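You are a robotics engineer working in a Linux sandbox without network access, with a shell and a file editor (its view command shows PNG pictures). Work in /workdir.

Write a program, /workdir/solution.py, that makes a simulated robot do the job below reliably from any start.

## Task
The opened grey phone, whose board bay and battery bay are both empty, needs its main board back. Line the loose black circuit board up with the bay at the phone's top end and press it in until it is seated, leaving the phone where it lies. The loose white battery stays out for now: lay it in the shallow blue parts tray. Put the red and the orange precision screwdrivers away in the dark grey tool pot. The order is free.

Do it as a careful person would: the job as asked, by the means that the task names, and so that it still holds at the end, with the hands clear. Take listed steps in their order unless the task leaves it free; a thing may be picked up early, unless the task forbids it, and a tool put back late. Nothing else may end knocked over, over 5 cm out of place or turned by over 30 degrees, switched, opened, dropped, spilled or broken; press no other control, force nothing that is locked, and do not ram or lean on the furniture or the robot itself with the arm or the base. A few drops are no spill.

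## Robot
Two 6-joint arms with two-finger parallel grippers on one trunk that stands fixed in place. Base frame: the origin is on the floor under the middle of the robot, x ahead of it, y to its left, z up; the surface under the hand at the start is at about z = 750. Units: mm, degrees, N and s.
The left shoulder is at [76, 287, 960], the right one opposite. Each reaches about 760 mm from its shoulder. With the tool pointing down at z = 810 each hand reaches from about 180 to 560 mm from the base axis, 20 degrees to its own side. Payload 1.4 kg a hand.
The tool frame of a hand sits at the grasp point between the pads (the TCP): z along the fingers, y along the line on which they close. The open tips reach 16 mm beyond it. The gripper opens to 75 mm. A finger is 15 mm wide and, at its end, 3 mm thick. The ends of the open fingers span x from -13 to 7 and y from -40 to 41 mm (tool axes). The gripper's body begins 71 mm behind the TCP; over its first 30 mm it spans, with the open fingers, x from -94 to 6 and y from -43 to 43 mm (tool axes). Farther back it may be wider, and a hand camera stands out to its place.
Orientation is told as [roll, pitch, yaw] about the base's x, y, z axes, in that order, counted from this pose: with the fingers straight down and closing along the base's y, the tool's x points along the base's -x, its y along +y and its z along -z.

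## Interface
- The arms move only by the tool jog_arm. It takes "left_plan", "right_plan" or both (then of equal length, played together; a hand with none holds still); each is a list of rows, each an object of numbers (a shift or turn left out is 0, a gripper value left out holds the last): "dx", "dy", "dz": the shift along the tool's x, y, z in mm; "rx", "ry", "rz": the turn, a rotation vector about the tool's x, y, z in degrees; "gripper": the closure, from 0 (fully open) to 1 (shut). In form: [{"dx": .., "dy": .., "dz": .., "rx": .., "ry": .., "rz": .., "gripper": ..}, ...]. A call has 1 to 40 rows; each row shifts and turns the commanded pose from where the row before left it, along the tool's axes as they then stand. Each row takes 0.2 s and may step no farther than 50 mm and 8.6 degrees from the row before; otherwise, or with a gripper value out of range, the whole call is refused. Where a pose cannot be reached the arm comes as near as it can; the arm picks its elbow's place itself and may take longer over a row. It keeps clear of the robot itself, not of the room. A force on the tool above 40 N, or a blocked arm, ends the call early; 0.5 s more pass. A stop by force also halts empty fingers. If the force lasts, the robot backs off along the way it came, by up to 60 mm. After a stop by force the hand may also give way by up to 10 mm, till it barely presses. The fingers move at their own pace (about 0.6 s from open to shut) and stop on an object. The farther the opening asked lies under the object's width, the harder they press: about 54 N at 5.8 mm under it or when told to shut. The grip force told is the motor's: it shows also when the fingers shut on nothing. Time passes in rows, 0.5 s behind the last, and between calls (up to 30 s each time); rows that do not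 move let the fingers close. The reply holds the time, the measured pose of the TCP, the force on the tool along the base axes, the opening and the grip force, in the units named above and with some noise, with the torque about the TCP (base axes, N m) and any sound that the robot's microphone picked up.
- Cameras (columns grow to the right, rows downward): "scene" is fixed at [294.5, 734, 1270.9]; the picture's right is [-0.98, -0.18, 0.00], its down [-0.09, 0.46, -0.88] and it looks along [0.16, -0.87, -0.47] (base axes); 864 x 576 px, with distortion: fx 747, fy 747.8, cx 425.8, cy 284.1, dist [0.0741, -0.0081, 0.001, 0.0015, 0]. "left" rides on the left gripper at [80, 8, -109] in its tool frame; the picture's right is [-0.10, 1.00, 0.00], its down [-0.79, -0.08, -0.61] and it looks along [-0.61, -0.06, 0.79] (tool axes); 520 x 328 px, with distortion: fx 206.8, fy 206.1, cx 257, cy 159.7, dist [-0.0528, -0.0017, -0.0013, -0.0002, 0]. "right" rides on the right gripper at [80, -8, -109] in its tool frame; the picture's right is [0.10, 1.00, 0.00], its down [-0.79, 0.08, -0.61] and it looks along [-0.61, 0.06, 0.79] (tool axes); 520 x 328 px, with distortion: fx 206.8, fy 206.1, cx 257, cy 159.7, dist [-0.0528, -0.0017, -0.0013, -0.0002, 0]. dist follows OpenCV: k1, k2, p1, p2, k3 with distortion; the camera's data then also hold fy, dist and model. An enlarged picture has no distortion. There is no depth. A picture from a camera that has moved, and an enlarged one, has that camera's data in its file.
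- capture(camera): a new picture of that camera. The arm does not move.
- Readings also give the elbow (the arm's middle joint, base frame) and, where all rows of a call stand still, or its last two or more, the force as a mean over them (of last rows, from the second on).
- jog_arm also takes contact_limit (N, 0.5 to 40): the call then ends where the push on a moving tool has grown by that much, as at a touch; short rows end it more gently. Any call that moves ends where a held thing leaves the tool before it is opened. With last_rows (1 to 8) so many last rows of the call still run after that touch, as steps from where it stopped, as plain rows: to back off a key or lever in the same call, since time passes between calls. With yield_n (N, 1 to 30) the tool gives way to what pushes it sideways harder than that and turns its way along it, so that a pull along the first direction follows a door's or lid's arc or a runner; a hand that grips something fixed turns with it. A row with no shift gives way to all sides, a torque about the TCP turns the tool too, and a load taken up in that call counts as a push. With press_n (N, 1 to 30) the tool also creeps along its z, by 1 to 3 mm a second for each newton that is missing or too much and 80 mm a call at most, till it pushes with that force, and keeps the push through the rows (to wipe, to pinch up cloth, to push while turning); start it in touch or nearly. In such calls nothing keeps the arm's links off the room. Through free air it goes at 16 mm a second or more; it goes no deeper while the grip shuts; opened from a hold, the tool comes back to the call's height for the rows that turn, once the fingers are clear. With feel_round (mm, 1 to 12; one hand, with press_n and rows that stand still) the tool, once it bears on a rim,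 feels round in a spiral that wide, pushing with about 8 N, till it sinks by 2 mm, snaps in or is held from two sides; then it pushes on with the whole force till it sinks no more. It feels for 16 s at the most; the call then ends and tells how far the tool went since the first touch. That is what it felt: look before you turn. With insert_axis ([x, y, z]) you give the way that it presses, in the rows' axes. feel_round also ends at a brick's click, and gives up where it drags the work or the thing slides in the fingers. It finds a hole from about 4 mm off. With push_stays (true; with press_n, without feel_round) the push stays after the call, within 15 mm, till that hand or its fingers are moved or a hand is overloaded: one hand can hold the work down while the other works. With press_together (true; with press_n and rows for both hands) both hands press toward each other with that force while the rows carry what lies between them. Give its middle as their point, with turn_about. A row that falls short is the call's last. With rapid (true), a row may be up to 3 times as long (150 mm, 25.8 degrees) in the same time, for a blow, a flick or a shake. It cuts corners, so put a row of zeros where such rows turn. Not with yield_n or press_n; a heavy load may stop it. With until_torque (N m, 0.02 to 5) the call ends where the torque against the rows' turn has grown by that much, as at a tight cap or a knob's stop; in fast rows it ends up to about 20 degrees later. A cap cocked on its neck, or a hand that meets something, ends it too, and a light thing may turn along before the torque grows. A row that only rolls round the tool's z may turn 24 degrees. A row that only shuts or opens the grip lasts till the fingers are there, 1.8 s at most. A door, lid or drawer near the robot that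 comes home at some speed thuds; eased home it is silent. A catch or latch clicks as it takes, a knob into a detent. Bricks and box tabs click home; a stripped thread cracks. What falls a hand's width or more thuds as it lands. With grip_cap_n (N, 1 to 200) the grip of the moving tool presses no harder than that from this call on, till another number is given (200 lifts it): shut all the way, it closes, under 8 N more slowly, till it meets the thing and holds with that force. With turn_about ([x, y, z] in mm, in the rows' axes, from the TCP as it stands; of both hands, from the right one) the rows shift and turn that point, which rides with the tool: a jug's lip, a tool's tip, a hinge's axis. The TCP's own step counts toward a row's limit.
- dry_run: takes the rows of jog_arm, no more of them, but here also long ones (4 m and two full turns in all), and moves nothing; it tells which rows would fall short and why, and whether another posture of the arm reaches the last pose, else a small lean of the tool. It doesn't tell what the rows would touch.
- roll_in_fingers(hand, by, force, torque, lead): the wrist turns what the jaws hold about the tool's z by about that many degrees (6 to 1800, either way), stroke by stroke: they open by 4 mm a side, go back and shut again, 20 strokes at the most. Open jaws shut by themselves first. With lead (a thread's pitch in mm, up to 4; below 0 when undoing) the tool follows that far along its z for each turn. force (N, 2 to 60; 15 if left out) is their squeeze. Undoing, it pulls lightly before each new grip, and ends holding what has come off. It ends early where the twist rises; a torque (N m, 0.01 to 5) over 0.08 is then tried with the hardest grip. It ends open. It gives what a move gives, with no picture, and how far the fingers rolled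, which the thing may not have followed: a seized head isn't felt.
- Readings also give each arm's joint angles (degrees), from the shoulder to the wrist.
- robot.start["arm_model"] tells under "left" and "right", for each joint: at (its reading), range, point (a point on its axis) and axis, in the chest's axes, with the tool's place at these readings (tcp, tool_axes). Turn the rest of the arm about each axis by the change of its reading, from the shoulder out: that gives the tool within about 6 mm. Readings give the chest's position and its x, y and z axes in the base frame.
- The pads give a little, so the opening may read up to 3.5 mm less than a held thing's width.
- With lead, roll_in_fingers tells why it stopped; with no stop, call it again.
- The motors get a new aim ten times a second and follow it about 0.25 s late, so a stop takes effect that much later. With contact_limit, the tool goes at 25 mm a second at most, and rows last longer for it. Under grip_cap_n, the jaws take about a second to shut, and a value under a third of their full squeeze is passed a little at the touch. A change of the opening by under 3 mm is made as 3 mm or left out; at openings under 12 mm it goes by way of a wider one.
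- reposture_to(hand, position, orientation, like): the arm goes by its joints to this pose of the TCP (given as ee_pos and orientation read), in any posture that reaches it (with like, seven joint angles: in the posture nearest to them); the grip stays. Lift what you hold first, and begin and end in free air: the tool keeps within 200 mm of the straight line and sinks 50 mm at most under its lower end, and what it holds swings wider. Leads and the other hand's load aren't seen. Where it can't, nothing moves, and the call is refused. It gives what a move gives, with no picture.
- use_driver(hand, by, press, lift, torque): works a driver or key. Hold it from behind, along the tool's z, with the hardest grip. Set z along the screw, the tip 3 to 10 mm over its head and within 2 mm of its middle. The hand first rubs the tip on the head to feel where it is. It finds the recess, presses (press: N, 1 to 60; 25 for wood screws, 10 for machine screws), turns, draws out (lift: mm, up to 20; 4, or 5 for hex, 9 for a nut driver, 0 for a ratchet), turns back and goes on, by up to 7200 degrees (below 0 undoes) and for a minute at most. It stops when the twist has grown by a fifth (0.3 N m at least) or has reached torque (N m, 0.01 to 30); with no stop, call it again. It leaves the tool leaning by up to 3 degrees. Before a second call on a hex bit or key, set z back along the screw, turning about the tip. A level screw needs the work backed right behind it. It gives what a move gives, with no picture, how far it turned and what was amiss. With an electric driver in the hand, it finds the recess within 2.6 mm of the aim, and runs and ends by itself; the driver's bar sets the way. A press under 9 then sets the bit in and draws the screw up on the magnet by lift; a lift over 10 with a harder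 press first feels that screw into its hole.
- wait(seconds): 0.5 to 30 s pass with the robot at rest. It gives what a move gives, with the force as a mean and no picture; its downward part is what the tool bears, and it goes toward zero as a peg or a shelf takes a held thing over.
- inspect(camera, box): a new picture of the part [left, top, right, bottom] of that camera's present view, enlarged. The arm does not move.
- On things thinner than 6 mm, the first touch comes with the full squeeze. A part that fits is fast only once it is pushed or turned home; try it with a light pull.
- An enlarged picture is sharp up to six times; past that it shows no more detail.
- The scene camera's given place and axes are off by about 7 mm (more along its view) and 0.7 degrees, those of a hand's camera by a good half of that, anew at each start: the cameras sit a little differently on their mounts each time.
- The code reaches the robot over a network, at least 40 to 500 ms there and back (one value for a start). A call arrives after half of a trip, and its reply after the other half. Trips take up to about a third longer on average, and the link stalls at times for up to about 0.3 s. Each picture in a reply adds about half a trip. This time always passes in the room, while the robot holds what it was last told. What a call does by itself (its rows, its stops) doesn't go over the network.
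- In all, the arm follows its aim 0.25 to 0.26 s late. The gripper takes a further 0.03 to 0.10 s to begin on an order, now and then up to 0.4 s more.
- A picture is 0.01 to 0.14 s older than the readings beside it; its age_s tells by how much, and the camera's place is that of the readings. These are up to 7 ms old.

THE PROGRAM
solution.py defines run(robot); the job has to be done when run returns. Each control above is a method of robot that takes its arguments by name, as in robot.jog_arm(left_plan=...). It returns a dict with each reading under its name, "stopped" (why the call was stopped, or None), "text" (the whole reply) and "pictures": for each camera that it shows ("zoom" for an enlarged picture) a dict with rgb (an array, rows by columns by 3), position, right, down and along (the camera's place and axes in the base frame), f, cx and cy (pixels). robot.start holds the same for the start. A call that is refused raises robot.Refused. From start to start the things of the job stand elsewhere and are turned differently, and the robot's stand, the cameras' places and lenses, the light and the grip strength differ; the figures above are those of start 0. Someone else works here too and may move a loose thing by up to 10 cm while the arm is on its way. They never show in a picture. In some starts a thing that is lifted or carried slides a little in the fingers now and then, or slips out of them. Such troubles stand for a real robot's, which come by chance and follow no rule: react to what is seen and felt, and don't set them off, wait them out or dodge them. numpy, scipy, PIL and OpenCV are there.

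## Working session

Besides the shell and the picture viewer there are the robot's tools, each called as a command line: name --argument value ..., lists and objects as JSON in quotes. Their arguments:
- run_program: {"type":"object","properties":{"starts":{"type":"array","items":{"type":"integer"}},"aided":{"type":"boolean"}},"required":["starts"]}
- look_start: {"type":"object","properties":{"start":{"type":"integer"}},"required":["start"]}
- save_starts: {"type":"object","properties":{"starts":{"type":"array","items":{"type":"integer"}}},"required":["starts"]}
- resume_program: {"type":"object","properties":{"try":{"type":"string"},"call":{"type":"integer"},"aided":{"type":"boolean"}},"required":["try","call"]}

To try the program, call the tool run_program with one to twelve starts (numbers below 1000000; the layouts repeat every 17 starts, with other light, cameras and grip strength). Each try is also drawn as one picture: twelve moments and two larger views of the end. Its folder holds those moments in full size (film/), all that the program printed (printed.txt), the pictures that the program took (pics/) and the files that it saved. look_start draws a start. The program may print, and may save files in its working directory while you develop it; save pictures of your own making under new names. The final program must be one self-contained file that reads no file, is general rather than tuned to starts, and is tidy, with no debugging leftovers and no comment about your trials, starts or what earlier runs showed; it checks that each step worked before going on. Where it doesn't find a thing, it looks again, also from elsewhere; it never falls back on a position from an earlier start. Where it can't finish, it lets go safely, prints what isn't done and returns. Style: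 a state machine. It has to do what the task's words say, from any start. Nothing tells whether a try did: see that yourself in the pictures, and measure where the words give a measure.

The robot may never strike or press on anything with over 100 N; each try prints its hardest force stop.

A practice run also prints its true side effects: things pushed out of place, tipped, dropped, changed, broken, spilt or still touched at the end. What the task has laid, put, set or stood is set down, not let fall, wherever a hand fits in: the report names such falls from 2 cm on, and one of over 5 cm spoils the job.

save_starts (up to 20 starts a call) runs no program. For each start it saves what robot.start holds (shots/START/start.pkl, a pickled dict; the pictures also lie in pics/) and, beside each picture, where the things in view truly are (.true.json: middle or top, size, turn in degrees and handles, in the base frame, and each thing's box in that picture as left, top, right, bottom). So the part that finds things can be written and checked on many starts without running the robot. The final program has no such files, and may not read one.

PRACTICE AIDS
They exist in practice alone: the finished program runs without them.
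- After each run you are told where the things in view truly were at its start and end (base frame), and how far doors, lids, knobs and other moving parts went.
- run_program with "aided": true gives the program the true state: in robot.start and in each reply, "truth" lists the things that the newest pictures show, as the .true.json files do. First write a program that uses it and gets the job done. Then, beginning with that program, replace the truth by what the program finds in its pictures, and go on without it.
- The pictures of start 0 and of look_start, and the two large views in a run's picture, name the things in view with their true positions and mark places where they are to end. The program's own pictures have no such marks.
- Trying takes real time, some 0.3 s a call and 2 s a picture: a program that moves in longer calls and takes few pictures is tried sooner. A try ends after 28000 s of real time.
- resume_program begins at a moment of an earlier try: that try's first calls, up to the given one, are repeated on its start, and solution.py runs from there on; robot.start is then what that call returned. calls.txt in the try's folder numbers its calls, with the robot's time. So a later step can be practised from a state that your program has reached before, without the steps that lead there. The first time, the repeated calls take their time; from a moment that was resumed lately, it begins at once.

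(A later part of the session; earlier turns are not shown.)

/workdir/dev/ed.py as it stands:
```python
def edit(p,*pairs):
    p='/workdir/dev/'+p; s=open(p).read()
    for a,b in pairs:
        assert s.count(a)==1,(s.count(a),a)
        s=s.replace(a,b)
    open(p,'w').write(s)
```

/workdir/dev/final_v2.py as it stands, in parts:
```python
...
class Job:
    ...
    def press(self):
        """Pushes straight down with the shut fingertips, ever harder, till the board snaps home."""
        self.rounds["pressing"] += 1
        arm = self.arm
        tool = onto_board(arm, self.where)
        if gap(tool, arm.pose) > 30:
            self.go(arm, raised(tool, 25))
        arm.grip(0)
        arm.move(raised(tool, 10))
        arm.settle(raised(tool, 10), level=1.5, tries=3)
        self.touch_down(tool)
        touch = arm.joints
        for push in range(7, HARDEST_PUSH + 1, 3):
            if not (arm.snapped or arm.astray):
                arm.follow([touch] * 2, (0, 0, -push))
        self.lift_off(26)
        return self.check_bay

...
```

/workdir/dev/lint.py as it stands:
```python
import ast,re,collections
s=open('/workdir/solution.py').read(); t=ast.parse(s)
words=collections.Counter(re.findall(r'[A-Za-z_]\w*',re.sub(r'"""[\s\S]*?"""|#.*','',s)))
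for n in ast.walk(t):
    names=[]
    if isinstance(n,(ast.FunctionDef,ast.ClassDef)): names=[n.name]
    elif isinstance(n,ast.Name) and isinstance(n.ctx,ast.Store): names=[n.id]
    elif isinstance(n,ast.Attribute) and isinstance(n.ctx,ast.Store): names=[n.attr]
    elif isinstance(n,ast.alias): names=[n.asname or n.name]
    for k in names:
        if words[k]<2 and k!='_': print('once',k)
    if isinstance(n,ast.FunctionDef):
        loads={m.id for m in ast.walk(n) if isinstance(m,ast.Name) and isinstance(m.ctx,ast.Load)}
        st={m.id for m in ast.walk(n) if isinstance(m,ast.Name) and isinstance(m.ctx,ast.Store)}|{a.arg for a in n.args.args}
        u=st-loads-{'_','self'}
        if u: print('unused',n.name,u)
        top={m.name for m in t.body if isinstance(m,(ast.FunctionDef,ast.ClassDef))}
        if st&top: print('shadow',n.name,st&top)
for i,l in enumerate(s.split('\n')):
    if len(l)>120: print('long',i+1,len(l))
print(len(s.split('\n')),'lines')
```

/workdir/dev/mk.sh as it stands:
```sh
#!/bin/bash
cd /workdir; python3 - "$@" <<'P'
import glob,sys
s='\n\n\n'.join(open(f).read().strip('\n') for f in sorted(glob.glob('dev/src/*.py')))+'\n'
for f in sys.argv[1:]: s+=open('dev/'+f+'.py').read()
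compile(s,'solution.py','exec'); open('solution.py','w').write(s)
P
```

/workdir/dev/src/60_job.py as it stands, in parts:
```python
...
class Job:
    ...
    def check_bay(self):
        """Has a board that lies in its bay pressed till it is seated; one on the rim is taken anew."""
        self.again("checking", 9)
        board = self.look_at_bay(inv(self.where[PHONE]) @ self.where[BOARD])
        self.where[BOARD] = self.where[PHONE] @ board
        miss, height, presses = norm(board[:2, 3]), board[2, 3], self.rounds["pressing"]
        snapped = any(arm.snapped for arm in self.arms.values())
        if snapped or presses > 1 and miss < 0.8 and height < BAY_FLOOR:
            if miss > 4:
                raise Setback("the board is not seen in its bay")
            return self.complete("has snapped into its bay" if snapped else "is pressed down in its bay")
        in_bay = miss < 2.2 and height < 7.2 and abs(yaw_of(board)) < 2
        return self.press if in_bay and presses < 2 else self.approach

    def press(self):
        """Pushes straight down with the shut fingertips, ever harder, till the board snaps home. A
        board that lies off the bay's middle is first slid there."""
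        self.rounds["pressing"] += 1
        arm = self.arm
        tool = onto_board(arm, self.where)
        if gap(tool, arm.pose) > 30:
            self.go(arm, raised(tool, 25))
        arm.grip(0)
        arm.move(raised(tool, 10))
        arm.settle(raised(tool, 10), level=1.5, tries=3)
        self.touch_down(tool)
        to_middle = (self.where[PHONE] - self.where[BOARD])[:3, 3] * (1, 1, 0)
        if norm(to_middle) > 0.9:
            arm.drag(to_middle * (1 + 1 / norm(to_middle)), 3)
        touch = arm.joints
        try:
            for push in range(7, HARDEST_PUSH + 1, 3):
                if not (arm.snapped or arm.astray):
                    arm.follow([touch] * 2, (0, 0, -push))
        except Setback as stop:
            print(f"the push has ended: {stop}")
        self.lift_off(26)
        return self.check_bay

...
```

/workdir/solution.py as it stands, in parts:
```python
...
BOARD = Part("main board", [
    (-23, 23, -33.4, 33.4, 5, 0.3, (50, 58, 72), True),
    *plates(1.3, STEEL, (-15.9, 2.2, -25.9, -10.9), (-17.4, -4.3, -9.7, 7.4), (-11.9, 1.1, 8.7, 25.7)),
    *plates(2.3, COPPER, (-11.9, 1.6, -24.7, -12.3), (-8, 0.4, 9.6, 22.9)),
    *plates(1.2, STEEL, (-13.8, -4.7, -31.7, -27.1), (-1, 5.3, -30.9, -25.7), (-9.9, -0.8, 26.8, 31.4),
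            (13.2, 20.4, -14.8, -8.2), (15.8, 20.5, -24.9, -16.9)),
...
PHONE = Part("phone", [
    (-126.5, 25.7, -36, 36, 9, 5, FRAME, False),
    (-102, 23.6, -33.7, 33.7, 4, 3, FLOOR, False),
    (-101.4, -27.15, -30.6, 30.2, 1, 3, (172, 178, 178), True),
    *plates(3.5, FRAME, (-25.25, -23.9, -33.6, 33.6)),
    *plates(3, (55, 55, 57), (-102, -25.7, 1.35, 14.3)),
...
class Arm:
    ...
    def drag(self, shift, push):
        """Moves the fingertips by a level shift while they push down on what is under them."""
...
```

run_program --starts '[55,72,106,208,100,101,103,104]' --aided true

```text
start 55: the program ran to its end; ended at 135 s after 101 calls; force stops 0; side effects: none; picture: runs/041_start55/film.png
truly, at the start (base frame, mm): red precision screwdriver middle [499.0, 256.0, 754.0], turned -90.0 degrees; grey tool pot middle [734.0, 286.0, 790.0], turned 53.0 degrees; orange precision screwdriver middle [614.0, -21.0, 755.0], turned -8.0 degrees; white phone battery middle [630.0, -99.0, 752.0], turned 0.0 degrees; blue parts tray top [533.0, -227.0, 752.0], turned -140.0 degrees; opened grey phone middle [432.0, 20.0, 753.0], turned -90.0 degrees; loudspeaker module middle [368.0, 0.0, 754.0], turned -90.0 degrees; blue parts tray middle [533.0, -227.0, 758.0], turned -137.0 degrees
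truly, at the end (base frame, mm): red precision screwdriver middle [499.0, 256.0, 754.0], turned -90.0 degrees; grey tool pot middle [734.0, 286.0, 790.0], turned 53.0 degrees; orange precision screwdriver middle [614.0, -21.0, 755.0], turned -8.0 degrees; white phone battery middle [630.0, -99.0, 752.0], turned 0.0 degrees; blue parts tray top [533.0, -227.0, 752.0], turned -140.0 degrees; opened grey phone middle [432.0, 21.0, 753.0], turned -89.0 degrees
truly, parts that move: grey phone power key slides from 0 (shut) to 1 (open) mm: -0 at the start, -0 to -0 on the way, -0 at the end; clear swing hood turns from 0 (shut) to 72 (open) degrees: -0 at the start, -0 to -0 on the way, -0 at the end
the main board has snapped into its bay
all is done

start 72: the program ran to its end; ended at 139 s after 117 calls; force stops 0; side effects: none; picture: runs/041_start72/film.png
truly, at the start (base frame, mm): red precision screwdriver middle [499.0, 256.0, 754.0], turned -90.0 degrees; grey tool pot middle [734.0, 286.0, 790.0], turned 53.0 degrees; orange precision screwdriver middle [614.0, -21.0, 755.0], turned -8.0 degrees; white phone battery middle [630.0, -99.0, 752.0], turned 0.0 degrees; blue parts tray top [533.0, -227.0, 752.0], turned -140.0 degrees; opened grey phone middle [432.0, 20.0, 753.0], turned -90.0 degrees; loudspeaker module middle [368.0, 0.0, 754.0], turned -90.0 degrees; blue parts tray middle [533.0, -227.0, 758.0], turned -137.0 degrees
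truly, at the end (base frame, mm): red precision screwdriver middle [499.0, 256.0, 754.0], turned -90.0 degrees; grey tool pot middle [734.0, 286.0, 790.0], turned 53.0 degrees; white phone battery middle [630.0, -99.0, 752.0], turned 0.0 degrees; blue parts tray top [533.0, -227.0, 752.0], turned -140.0 degrees; opened grey phone middle [431.0, 18.0, 753.0], turned -90.0 degrees
truly, parts that move: grey phone power key slides from 0 (shut) to 1 (open) mm: -0 at the start, -0 to -0 on the way, -0 at the end; clear swing hood turns from 0 (shut) to 72 (open) degrees: -0 at the start, -0 to -0 on the way, -0 at the end
the main board has snapped into its bay
all is done

start 106: the program ran to its end; ended at 238 s after 184 calls; force stops 0; side effects: none; picture: runs/041_start106/film.png
truly, at the start (base frame, mm): red precision screwdriver middle [499.0, 256.0, 754.0], turned -90.0 degrees; grey tool pot middle [734.0, 286.0, 790.0], turned 53.0 degrees; orange precision screwdriver middle [614.0, -21.0, 755.0], turned -8.0 degrees; white phone battery middle [630.0, -99.0, 752.0], turned 0.0 degrees; blue parts tray top [533.0, -227.0, 752.0], turned -140.0 degrees; opened grey phone middle [432.0, 20.0, 753.0], turned -90.0 degrees; loudspeaker module middle [368.0, 0.0, 754.0], turned -90.0 degrees; blue parts tray middle [533.0, -227.0, 758.0], turned -137.0 degrees
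truly, at the end (base frame, mm): grey tool pot middle [734.0, 286.0, 790.0], turned 53.0 degrees; white phone battery middle [630.0, -99.0, 752.0], turned 0.0 degrees; blue parts tray top [533.0, -227.0, 752.0], turned -140.0 degrees; opened grey phone middle [432.0, 22.0, 753.0], turned -88.0 degrees
truly, parts that move: clear swing hood turns from 0 (shut) to 72 (open) degrees: -0 at the start, -0 to -0 on the way, -0 at the end
the main board has snapped into its bay
all is done

start 208: the program ran to its end; ended at 124 s after 113 calls; force stops 0; side effects: none; picture: runs/041_start208/film.png
truly, at the start (base frame, mm): red precision screwdriver middle [499.0, 256.0, 754.0], turned -90.0 degrees; grey tool pot middle [734.0, 286.0, 790.0], turned 53.0 degrees; orange precision screwdriver middle [614.0, -20.0, 755.0], turned -8.0 degrees; white phone battery middle [630.0, -99.0, 752.0], turned 0.0 degrees; blue parts tray top [533.0, -227.0, 752.0], turned -140.0 degrees; opened grey phone middle [432.0, 20.0, 753.0], turned -90.0 degrees; loudspeaker module middle [368.0, 0.0, 754.0], turned -90.0 degrees; blue parts tray middle [533.0, -227.0, 758.0], turned -137.0 degrees
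truly, at the end (base frame, mm): red precision screwdriver middle [499.0, 256.0, 754.0], turned -90.0 degrees; grey tool pot middle [734.0, 286.0, 790.0], turned 53.0 degrees; orange precision screwdriver middle [614.0, -20.0, 755.0], turned -8.0 degrees; white phone battery middle [630.0, -99.0, 752.0], turned 0.0 degrees; blue parts tray top [533.0, -227.0, 752.0], turned -140.0 degrees; opened grey phone middle [430.0, 20.0, 753.0], turned -90.0 degrees
truly, parts that move: grey phone power key slides from 0 (shut) to 1 (open) mm: -0 at the start, -0 to -0 on the way, -0 at the end; clear swing hood turns from 0 (shut) to 72 (open) degrees: -0 at the start, -0 to -0 on the way, -0 at the end
the main board has snapped into its bay
all is done

start 100: the program ran to its end; ended at 92 s after 74 calls; force stops 0; side effects: none; picture: runs/041_start100/film.png
truly, at the start (base frame, mm): red precision screwdriver middle [299.0, 206.0, 754.0], turned -90.0 degrees; grey tool pot middle [518.0, 208.0, 790.0], turned 102.0 degrees; orange precision screwdriver middle [414.0, -71.0, 755.0], turned -8.0 degrees; white phone battery middle [430.0, -149.0, 752.0], turned 0.0 degrees; blue parts tray top [301.0, -267.0, 752.0], turned -77.0 degrees; opened grey phone middle [232.0, -30.0, 753.0], turned -90.0 degrees; loudspeaker module middle [168.0, -50.0, 754.0], turned -90.0 degrees; black main board middle [419.0, 110.0, 752.0], turned -90.0 degrees; blue parts tray middle [301.0, -267.0, 758.0], turned -74.0 degrees; blue bottle cap middle [538.0, 379.0, 1061.0], turned -50.0 degrees; used tissue wad middle [596.0, -101.0, 753.0]; large water bottle middle [538.0, 379.0, 907.0], turned -50.0 degrees
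truly, at the end (base frame, mm): grey tool pot middle [518.0, 208.0, 790.0], turned 102.0 degrees; orange precision screwdriver middle [414.0, -71.0, 755.0], turned -8.0 degrees; white phone battery middle [430.0, -149.0, 752.0], turned 0.0 degrees; opened grey phone middle [232.0, -30.0, 753.0], turned -90.0 degrees; blue bottle cap middle [538.0, 379.0, 1061.0], turned -50.0 degrees; blue parts tray middle [301.0, -267.0, 758.0], turned -74.0 degrees; large water bottle middle [538.0, 379.0, 907.0], turned -50.0 degrees; black head mount plate middle [524.0, -395.0, 758.0], turned -86.0 degrees; short side strap middle [522.0, -359.0, 757.0]; light blue taped cable middle [536.0, -553.0, 713.0]; black head strap middle [568.0, -397.0, 759.0]
truly, parts that move: black phone power key slides from 0 (shut) to 1 (open) mm: -0 at the start, -0 to -0 on the way, -0 at the end; clear swing hood turns from 0 (shut) to 72 (open) degrees: -0 at the start, -0 to -0 on the way, -0 at the end
the main board has snapped into its bay
all is done

start 101: the program ran to its end; ended at 157 s after 157 calls; force stops 0; side effects: none; picture: runs/041_start101/film.png
truly, at the start (base frame, mm): red precision screwdriver middle [349.0, 256.0, 754.0], turned -90.0 degrees; grey tool pot middle [530.0, 299.0, 790.0], turned -48.0 degrees; orange precision screwdriver middle [464.0, -21.0, 755.0], turned -8.0 degrees; white phone battery middle [480.0, -99.0, 752.0], turned 0.0 degrees; blue parts tray top [313.0, -138.0, 752.0], turned 41.0 degrees; opened grey phone middle [282.0, 20.0, 753.0], turned -90.0 degrees; loudspeaker module middle [218.0, 0.0, 754.0], turned -90.0 degrees; blue parts tray middle [313.0, -138.0, 758.0], turned 44.0 degrees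; black main board middle [469.0, 160.0, 752.0], turned -90.0 degrees; blue bottle cap middle [588.0, 429.0, 1061.0], turned -50.0 degrees; large water bottle middle [588.0, 429.0, 907.0], turned -50.0 degrees
truly, at the end (base frame, mm): grey tool pot middle [530.0, 299.0, 790.0], turned -48.0 degrees; orange precision screwdriver middle [464.0, -21.0, 755.0], turned -8.0 degrees; white phone battery middle [480.0, -99.0, 752.0], turned 0.0 degrees; opened grey phone middle [282.0, 21.0, 753.0], turned -89.0 degrees; blue bottle cap middle [588.0, 429.0, 1061.0], turned -50.0 degrees; large water bottle middle [588.0, 429.0, 907.0], turned -50.0 degrees
truly, parts that move: clear swing hood turns from 0 (shut) to 72 (open) degrees: -0 at the start, -0 to -0 on the way, -0 at the end
the main board has snapped into its bay
all is done

start 103: the program ran to its end; ended at 131 s after 123 calls; force stops 0; side effects: none; picture: runs/041_start103/film.png
truly, at the start (base frame, mm): red precision screwdriver middle [349.0, 256.0, 754.0], turned -90.0 degrees; grey tool pot middle [625.0, 311.0, 790.0], turned -116.0 degrees; orange precision screwdriver middle [464.0, -21.0, 755.0], turned -8.0 degrees; white phone battery middle [480.0, -99.0, 752.0], turned 0.0 degrees; blue parts tray top [396.0, -222.0, 752.0], turned 72.0 degrees; opened grey phone middle [282.0, 20.0, 753.0], turned -90.0 degrees; loudspeaker module middle [218.0, 0.0, 754.0], turned -90.0 degrees; black main board middle [469.0, 160.0, 752.0], turned -90.0 degrees; blue parts tray middle [396.0, -222.0, 758.0], turned 76.0 degrees; blue bottle cap middle [588.0, 429.0, 1061.0], turned -50.0 degrees; large water bottle middle [588.0, 429.0, 907.0], turned -50.0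 degrees
truly, at the end (base frame, mm): red precision screwdriver middle [349.0, 256.0, 754.0], turned -90.0 degrees; grey tool pot middle [625.0, 311.0, 790.0], turned -116.0 degrees; orange precision screwdriver middle [464.0, -21.0, 755.0], turned -8.0 degrees; white phone battery middle [480.0, -99.0, 752.0], turned 0.0 degrees; blue parts tray top [396.0, -222.0, 752.0], turned 72.0 degrees; opened grey phone middle [282.0, 20.0, 753.0], turned -90.0 degrees; blue bottle cap middle [588.0, 429.0, 1061.0], turned -50.0 degrees; large water bottle middle [588.0, 429.0, 907.0], turned -50.0 degrees; blue parts tray middle [396.0, -222.0, 758.0], turned 76.0 degrees
truly, parts that move: clear swing hood turns from 0 (shut) to 72 (open) degrees: -0 at the start, -0 to -0 on the way, -0 at the end
the main board has snapped into its bay
all is done

start 104: the program ran to its end; ended at 152 s after 116 calls; force stops 0; side effects: none; picture: runs/041_start104/film.png
truly, at the start (base frame, mm): red precision screwdriver middle [399.0, 256.0, 754.0], turned -90.0 degrees; grey tool pot middle [604.0, 237.0, 790.0], turned 45.0 degrees; orange precision screwdriver middle [514.0, -21.0, 755.0], turned -8.0 degrees; white phone battery middle [530.0, -99.0, 752.0], turned 0.0 degrees; blue parts tray top [423.0, -151.0, 752.0], turned 99.0 degrees; opened grey phone middle [332.0, 20.0, 753.0], turned -90.0 degrees; loudspeaker module middle [268.0, 0.0, 754.0], turned -90.0 degrees; blue parts tray middle [423.0, -151.0, 758.0], turned 103.0 degrees; black main board middle [519.0, 160.0, 752.0], turned -90.0 degrees; blue bottle cap middle [638.0, 429.0, 1061.0], turned -50.0 degrees
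truly, at the end (base frame, mm): red precision screwdriver middle [399.0, 256.0, 754.0], turned -90.0 degrees; grey tool pot middle [604.0, 237.0, 790.0], turned 45.0 degrees; orange precision screwdriver middle [514.0, -21.0, 755.0], turned -8.0 degrees; white phone battery middle [530.0, -99.0, 752.0], turned 0.0 degrees; blue parts tray top [423.0, -151.0, 752.0], turned 99.0 degrees; opened grey phone middle [331.0, 22.0, 753.0], turned -88.0 degrees; blue bottle cap middle [638.0, 429.0, 1061.0], turned -50.0 degrees; large water bottle middle [638.0, 429.0, 907.0], turned -50.0 degrees
truly, parts that move: clear swing hood turns from 0 (shut) to 72 (open) degrees: -0 at the start, -0 to -0 on the way, -0 at the end
the main board has snapped into its bay
all is done
```

```bash
cd /workdir && for d in runs/041*; do echo "== $d"; grep -E "INJECT|  bay |PRESS|slid|!!|PRINT|APPROACH|plan" $d/dev.txt | sed -n '/INJECT/,$p' | sed -E 's/sup [0-9.]+ sh [0-9.]+ ph sup [0-9.]+ sh [0-9.]+ X[0-9]+//; s/array//; s/ +/ /g' | cut -c1-130; done
```

```text
== runs/041_start100
 49 PRINT INJECT offset [-2.2 1.2 0. ]
 57 bay [-1.4 0.4 9.2 | 0.5 -0.4 0.1] (([-1., 0., 7.]), 0.0, 1, [758.0, 763.0])
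 62 bay [-0.2 0.2 5.5 | -0.3 -2.2 0.1] (([0., 0., 3.]), 0.0, 0, [754.0, 759.0])
 62 PRESS main board
 70 !! ['heard: snap'] [2.1, -1.7, 14.6]
 74 bay [0.1 -0.0 4.1 | -0.6 -3.1 -0.1] (([0., 0., 2.]), 0.0, 0, [753.0, 757.0])
 74 PRINT the main board has snapped into its bay
 75 PRINT all is done
== runs/041_start101
 78 PRINT INJECT offset [-2.8 1.6 0. ]
 82 bay [-2.4 1.7 8.8 | 0.0 -0.3 0.0] (([-2., 2., 7.]), 0.0, 0, [757.0, 762.0])
 87 bay [-2.2 1.6 5.6 | -0.3 1.5 -0.0] (([-2., 2., 4.]), 0.0, 1, [754.0, 760.0])
 87 APPROACH main board
 87 plan ('left', Grasp(cost=2.7, along=12.45, yaw=0, lean=0, roll=0, width=18, opening=28, across=17.55, up=2.0), 'None')
111 bay [3.0 1.0 23.5 | -0.4 -0.0 -0.0] (([ 3., 2., 22.]), 0.0, 0, [772.0, 777.0])
113 bay [0.8 0.3 9.9 | -0.2 -0.1 -0.1] (([1., 1., 8.]), 0.0, 0, [759.0, 764.0])
123 bay [-0.5 -1.0 8.8 | -0.0 -0.0 0.1] (([0., 0., 7.]), 0.0, 1, [757.0, 763.0])
132 bay [-1.0 -0.2 8.1 | 0.2 -0.3 0.0] (([-1., 0., 6.]), 0.0, 1, [757.0, 762.0])
136 bay [0.3 -0.2 8.6 | 0.0 0.4 0.2] (([1., 0., 7.]), 0.0, 0, [757.0, 762.0])
141 bay [-0.5 0.3 5.4 | -0.1 -0.1 0.3] (([0., 1., 3.]), 0.0, 0, [754.0, 759.0])
141 PRESS main board
153 !! ['heard: snap'] [1.6, -0.9, 22.4]
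157 bay [-0.1 -0.0 4.0 | -0.6 -0.2 -0.1] (([0., 1., 2.]), 0.0, 0, [753.0, 757.0])
157 PRINT the main board has snapped into its bay
158 PRINT all is done
== runs/041_start103
 65 PRINT INJECT offset [-2.9 0. 0. ]
 72 bay [-2.8 -0.9 10.0 | 0.3 -0.4 -0.3] (([-3., -1., 8.]), 0.0, 0, [759.0, 764.0])
 77 bay [-2.8 -0.9 5.9 | -0.7 1.5 -0.6] (([-2., -1., 4.]), 0.0, 1, [754.0, 760.0])
 77 APPROACH main board
 77 plan ('left', Grasp(cost=2.7, along=12.45, yaw=0, lean=0, roll=0, width=18, opening=28, across=17.55, up=2.0), 'None')
 97 bay [2.6 3.3 23.7 | -0.2 -0.0 -0.0] (([ 3., 3., 22.]), 0.0, 1, [772.0, 778.0])
104 bay [0.8 -0.2 9.7 | 0.4 -0.3 0.1] (([1., 0., 8.]), 0.0, 1, [758.0, 764.0])
109 bay [-0.2 0.2 5.5 | 0.1 -2.1 0.4] (([0., 0., 3.]), 0.0, 0, [754.0, 759.0])
109 PRESS main board
119 !! ['heard: snap'] [-1.5, 1.2, 22.6]
123 bay [0.1 -0.1 4.2 | -0.5 -3.2 0.0] (([0., 0., 2.]), 0.0, 0, [753.0, 757.0])
123 PRINT the main board has snapped into its bay
124 PRINT all is done
== runs/041_start104
 88 PRINT INJECT offset [-1.9 1.1 0. ]
 96 bay [-1.3 1.5 8.2 | 0.0 -0.2 0.1] (([-1., 2., 6.]), 0.0, 1, [757.0, 762.0])
101 bay [-0.2 0.1 5.4 | 0.1 -0.6 -1.9] (([0., 1., 3.]), -2.0, 0, [754.0, 759.0])
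101 PRESS main board
112 !! ['heard: snap'] [-0.1, -0.6, 25.3]
116 bay [-0.1 -0.0 4.0 | -0.3 -0.1 -2.0] (([0., 1., 2.]), -2.0, 0, [753.0, 757.0])
116 PRINT the main board has snapped into its bay
117 PRINT all is done
== runs/041_start106
115 PRINT INJECT offset [-3. 0. 0.]
127 bay [-3.0 1.7 9.5 | 0.1 0.3 0.3] (([-3., 2., 8.]), 0.0, 1, [758.0, 763.0])
132 bay [-2.9 1.6 5.2 | -0.1 2.7 0.1] (([-3., 1., 3.]), 0.0, 3, [753.0, 760.0])
132 APPROACH main board
132 plan ('left', Grasp(cost=4.1, along=12.45, yaw=0, lean=14, roll=0, width=18, opening=28, across=17.55, up=2.0), 'None')
153 bay [-1.5 -2.3 20.9 | -0.1 0.0 -0.2] (([-1., -1., 19.]), 0.0, 0, [770.0, 775.0])
165 bay [-0.5 0.3 9.6 | 0.2 -0.1 -0.6] (([-1., 2., 7.]), -1.0, 0, [758.0, 763.0])
170 bay [-0.4 0.3 5.4 | -0.1 -0.2 -0.6] (([-1., 2., 3.]), -1.0, 0, [754.0, 759.0])
170 PRESS main board
180 !! ['heard: snap'] [-1.5, 0.2, 18.1]
184 bay [0.1 0.0 4.6 | -0.1 -3.6 -0.2] (([0., 1., 2.]), -1.0, 0, [753.0, 757.0])
184 PRINT the main board has snapped into its bay
185 PRINT all is done
== runs/041_start208
 88 PRINT INJECT offset [-2.3 -1.3 0. ]
 96 bay [0.1 -0.1 7.4 | -0.0 -0.4 -0.2] (([0., 0., 6.]), 0.0, 0, [756.0, 761.0])
101 bay [0.4 0.1 5.4 | -0.1 -1.7 0.1] (([0., 0., 3.]), 0.0, 0, [754.0, 759.0])
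101 PRESS main board
109 !! ['heard: snap'] [0.0, -0.4, 14.5]
113 bay [0.1 0.0 4.5 | 0.0 -3.4 0.3] (([0., 0., 2.]), 0.0, 0, [753.0, 757.0])
113 PRINT the main board has snapped into its bay
114 PRINT all is done
== runs/041_start55
 78 PRINT INJECT offset [0. 2.7 0. ]
 82 bay [1.2 0.4 9.3 | 0.2 -0.1 -1.1] (([1., 1., 8.]), -1.0, 1, [758.0, 763.0])
 87 bay [0.1 0.1 5.3 | -0.2 -1.7 -1.0] (([0., 1., 3.]), -1.0, 0, [754.0, 759.0])
 87 PRESS main board
 97 !! ['heard: snap'] [1.4, -1.8, 18.7]
101 bay [-0.0 0.1 4.6 | -0.3 -3.2 -0.8] (([0., 1., 2.]), -1.0, 0, [753.0, 757.0])
101 PRINT the main board has snapped into its bay
102 PRINT all is done
== runs/041_start72
 92 PRINT INJECT offset [-3.6 0. 0. ]
 97 bay [-2.9 0.4 9.1 | 0.1 -0.2 0.3] (([-4., 0., 7.]), 0.0, 0, [758.0, 763.0])
102 bay [0.0 -0.0 5.4 | 0.0 -1.8 1.0] (([0., 0., 3.]), 0.0, 0, [754.0, 759.0])
102 PRESS main board
113 !! ['heard: snap'] [1.9, -2.3, 19.4]
117 bay [-0.0 -0.0 4.6 | 0.3 -3.1 0.9] (([0., 0., 2.]), 0.0, 0, [753.0, 757.0])
117 PRINT the main board has snapped into its bay
118 PRINT all is done
```

```bash
cd /workdir/dev && python3 - <<'E'
from ed import edit
edit('src/60_job.py',
('''ever harder, till the board snaps home. A
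        board that lies off the bay's middle is first slid there."""''','''ever harder, till the board snaps home."""'''),
("""        to_middle = (self.where[PHONE] - self.where[BOARD])[:3, 3] * (1, 1, 0)
        if norm(to_middle) > 0.9:
            arm.drag(to_middle * (1 + 1 / norm(to_middle)), 3)
""",""),
("in_bay = miss < 2.2 and","in_bay = miss < 1.5 and"))
E
cd .. && dev/mk.sh && python3 dev/lint.py && diff dev/final_v2.py solution.py; cp solution.py dev/final_v3.py
```

```text
unused edges {'eye'}
unused features {'grain'}
1966 lines
313,319c313,319
<     (-100.7, -26.45, -31.15, 29.65, 1, 3, (172, 178, 178), True),
<     *plates(3.5, FRAME, (-24.55, -23.2, -33.6, 33.6)),
<     *plates(3, (55, 55, 57), (-102, -25, 0.8, 13.75)),
<     *plates(5.5, (165, 90, 45), (-25.7, -23.45, 1.25, 13.25)),
<     (-14.1, 1.9, -17.75, 8.3, 1, 3, (190, 150, 142), True),
<     (7.8, 19.7, 6.3, 28.15, 1, 3, DARK, True),
<     (15.25, 22.2, -9.1, 3.65, 1, 3, DARK, True),
---
>     (-101.4, -27.15, -30.6, 30.2, 1, 3, (172, 178, 178), True),
>     *plates(3.5, FRAME, (-25.25, -23.9, -33.6, 33.6)),
>     *plates(3, (55, 55, 57), (-102, -25.7, 1.35, 14.3)),
>     *plates(5.5, (165, 90, 45), (-26.4, -24.15, 1.8, 13.8)),
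>     (-14.8, 1.2, -17.2, 8.85, 1, 3, (190, 150, 142), True),
>     (7.1, 19, 6.85, 28.7, 1, 3, DARK, True),
>     (14.55, 21.5, -8.55, 4.2, 1, 3, DARK, True),
324c324
<       ((-19.95, -14.65), (-19.95, 12.25), (16.8, -29.55), (8.95, 9.3), (9.85, 30.05))],
---
>       ((-20.65, -14.1), (-20.65, 12.8), (16.1, -29), (8.25, 9.85), (9.15, 30.6))],
1813c1813
<         if snapped or presses > 1 and height < BAY_FLOOR:
---
>         if snapped or presses > 1 and miss < 0.8 and height < BAY_FLOOR:
1817c1817
<         in_bay = miss < 2.2 and height < 7.2 and abs(yaw_of(board)) < 2
---
>         in_bay = miss < 1.5 and height < 7.2 and abs(yaw_of(board)) < 2
1832,1834c1832,1837
<         for push in range(7, HARDEST_PUSH + 1, 3):
<             if not (arm.snapped or arm.astray):
<                 arm.follow([touch] * 2, (0, 0, -push))
---
>         try:
>             for push in range(7, HARDEST_PUSH + 1, 3):
>                 if not (arm.snapped or arm.astray):
>                     arm.follow([touch] * 2, (0, 0, -push))
>         except Setback as stop:
>             print(f"the push has ended: {stop}")
```

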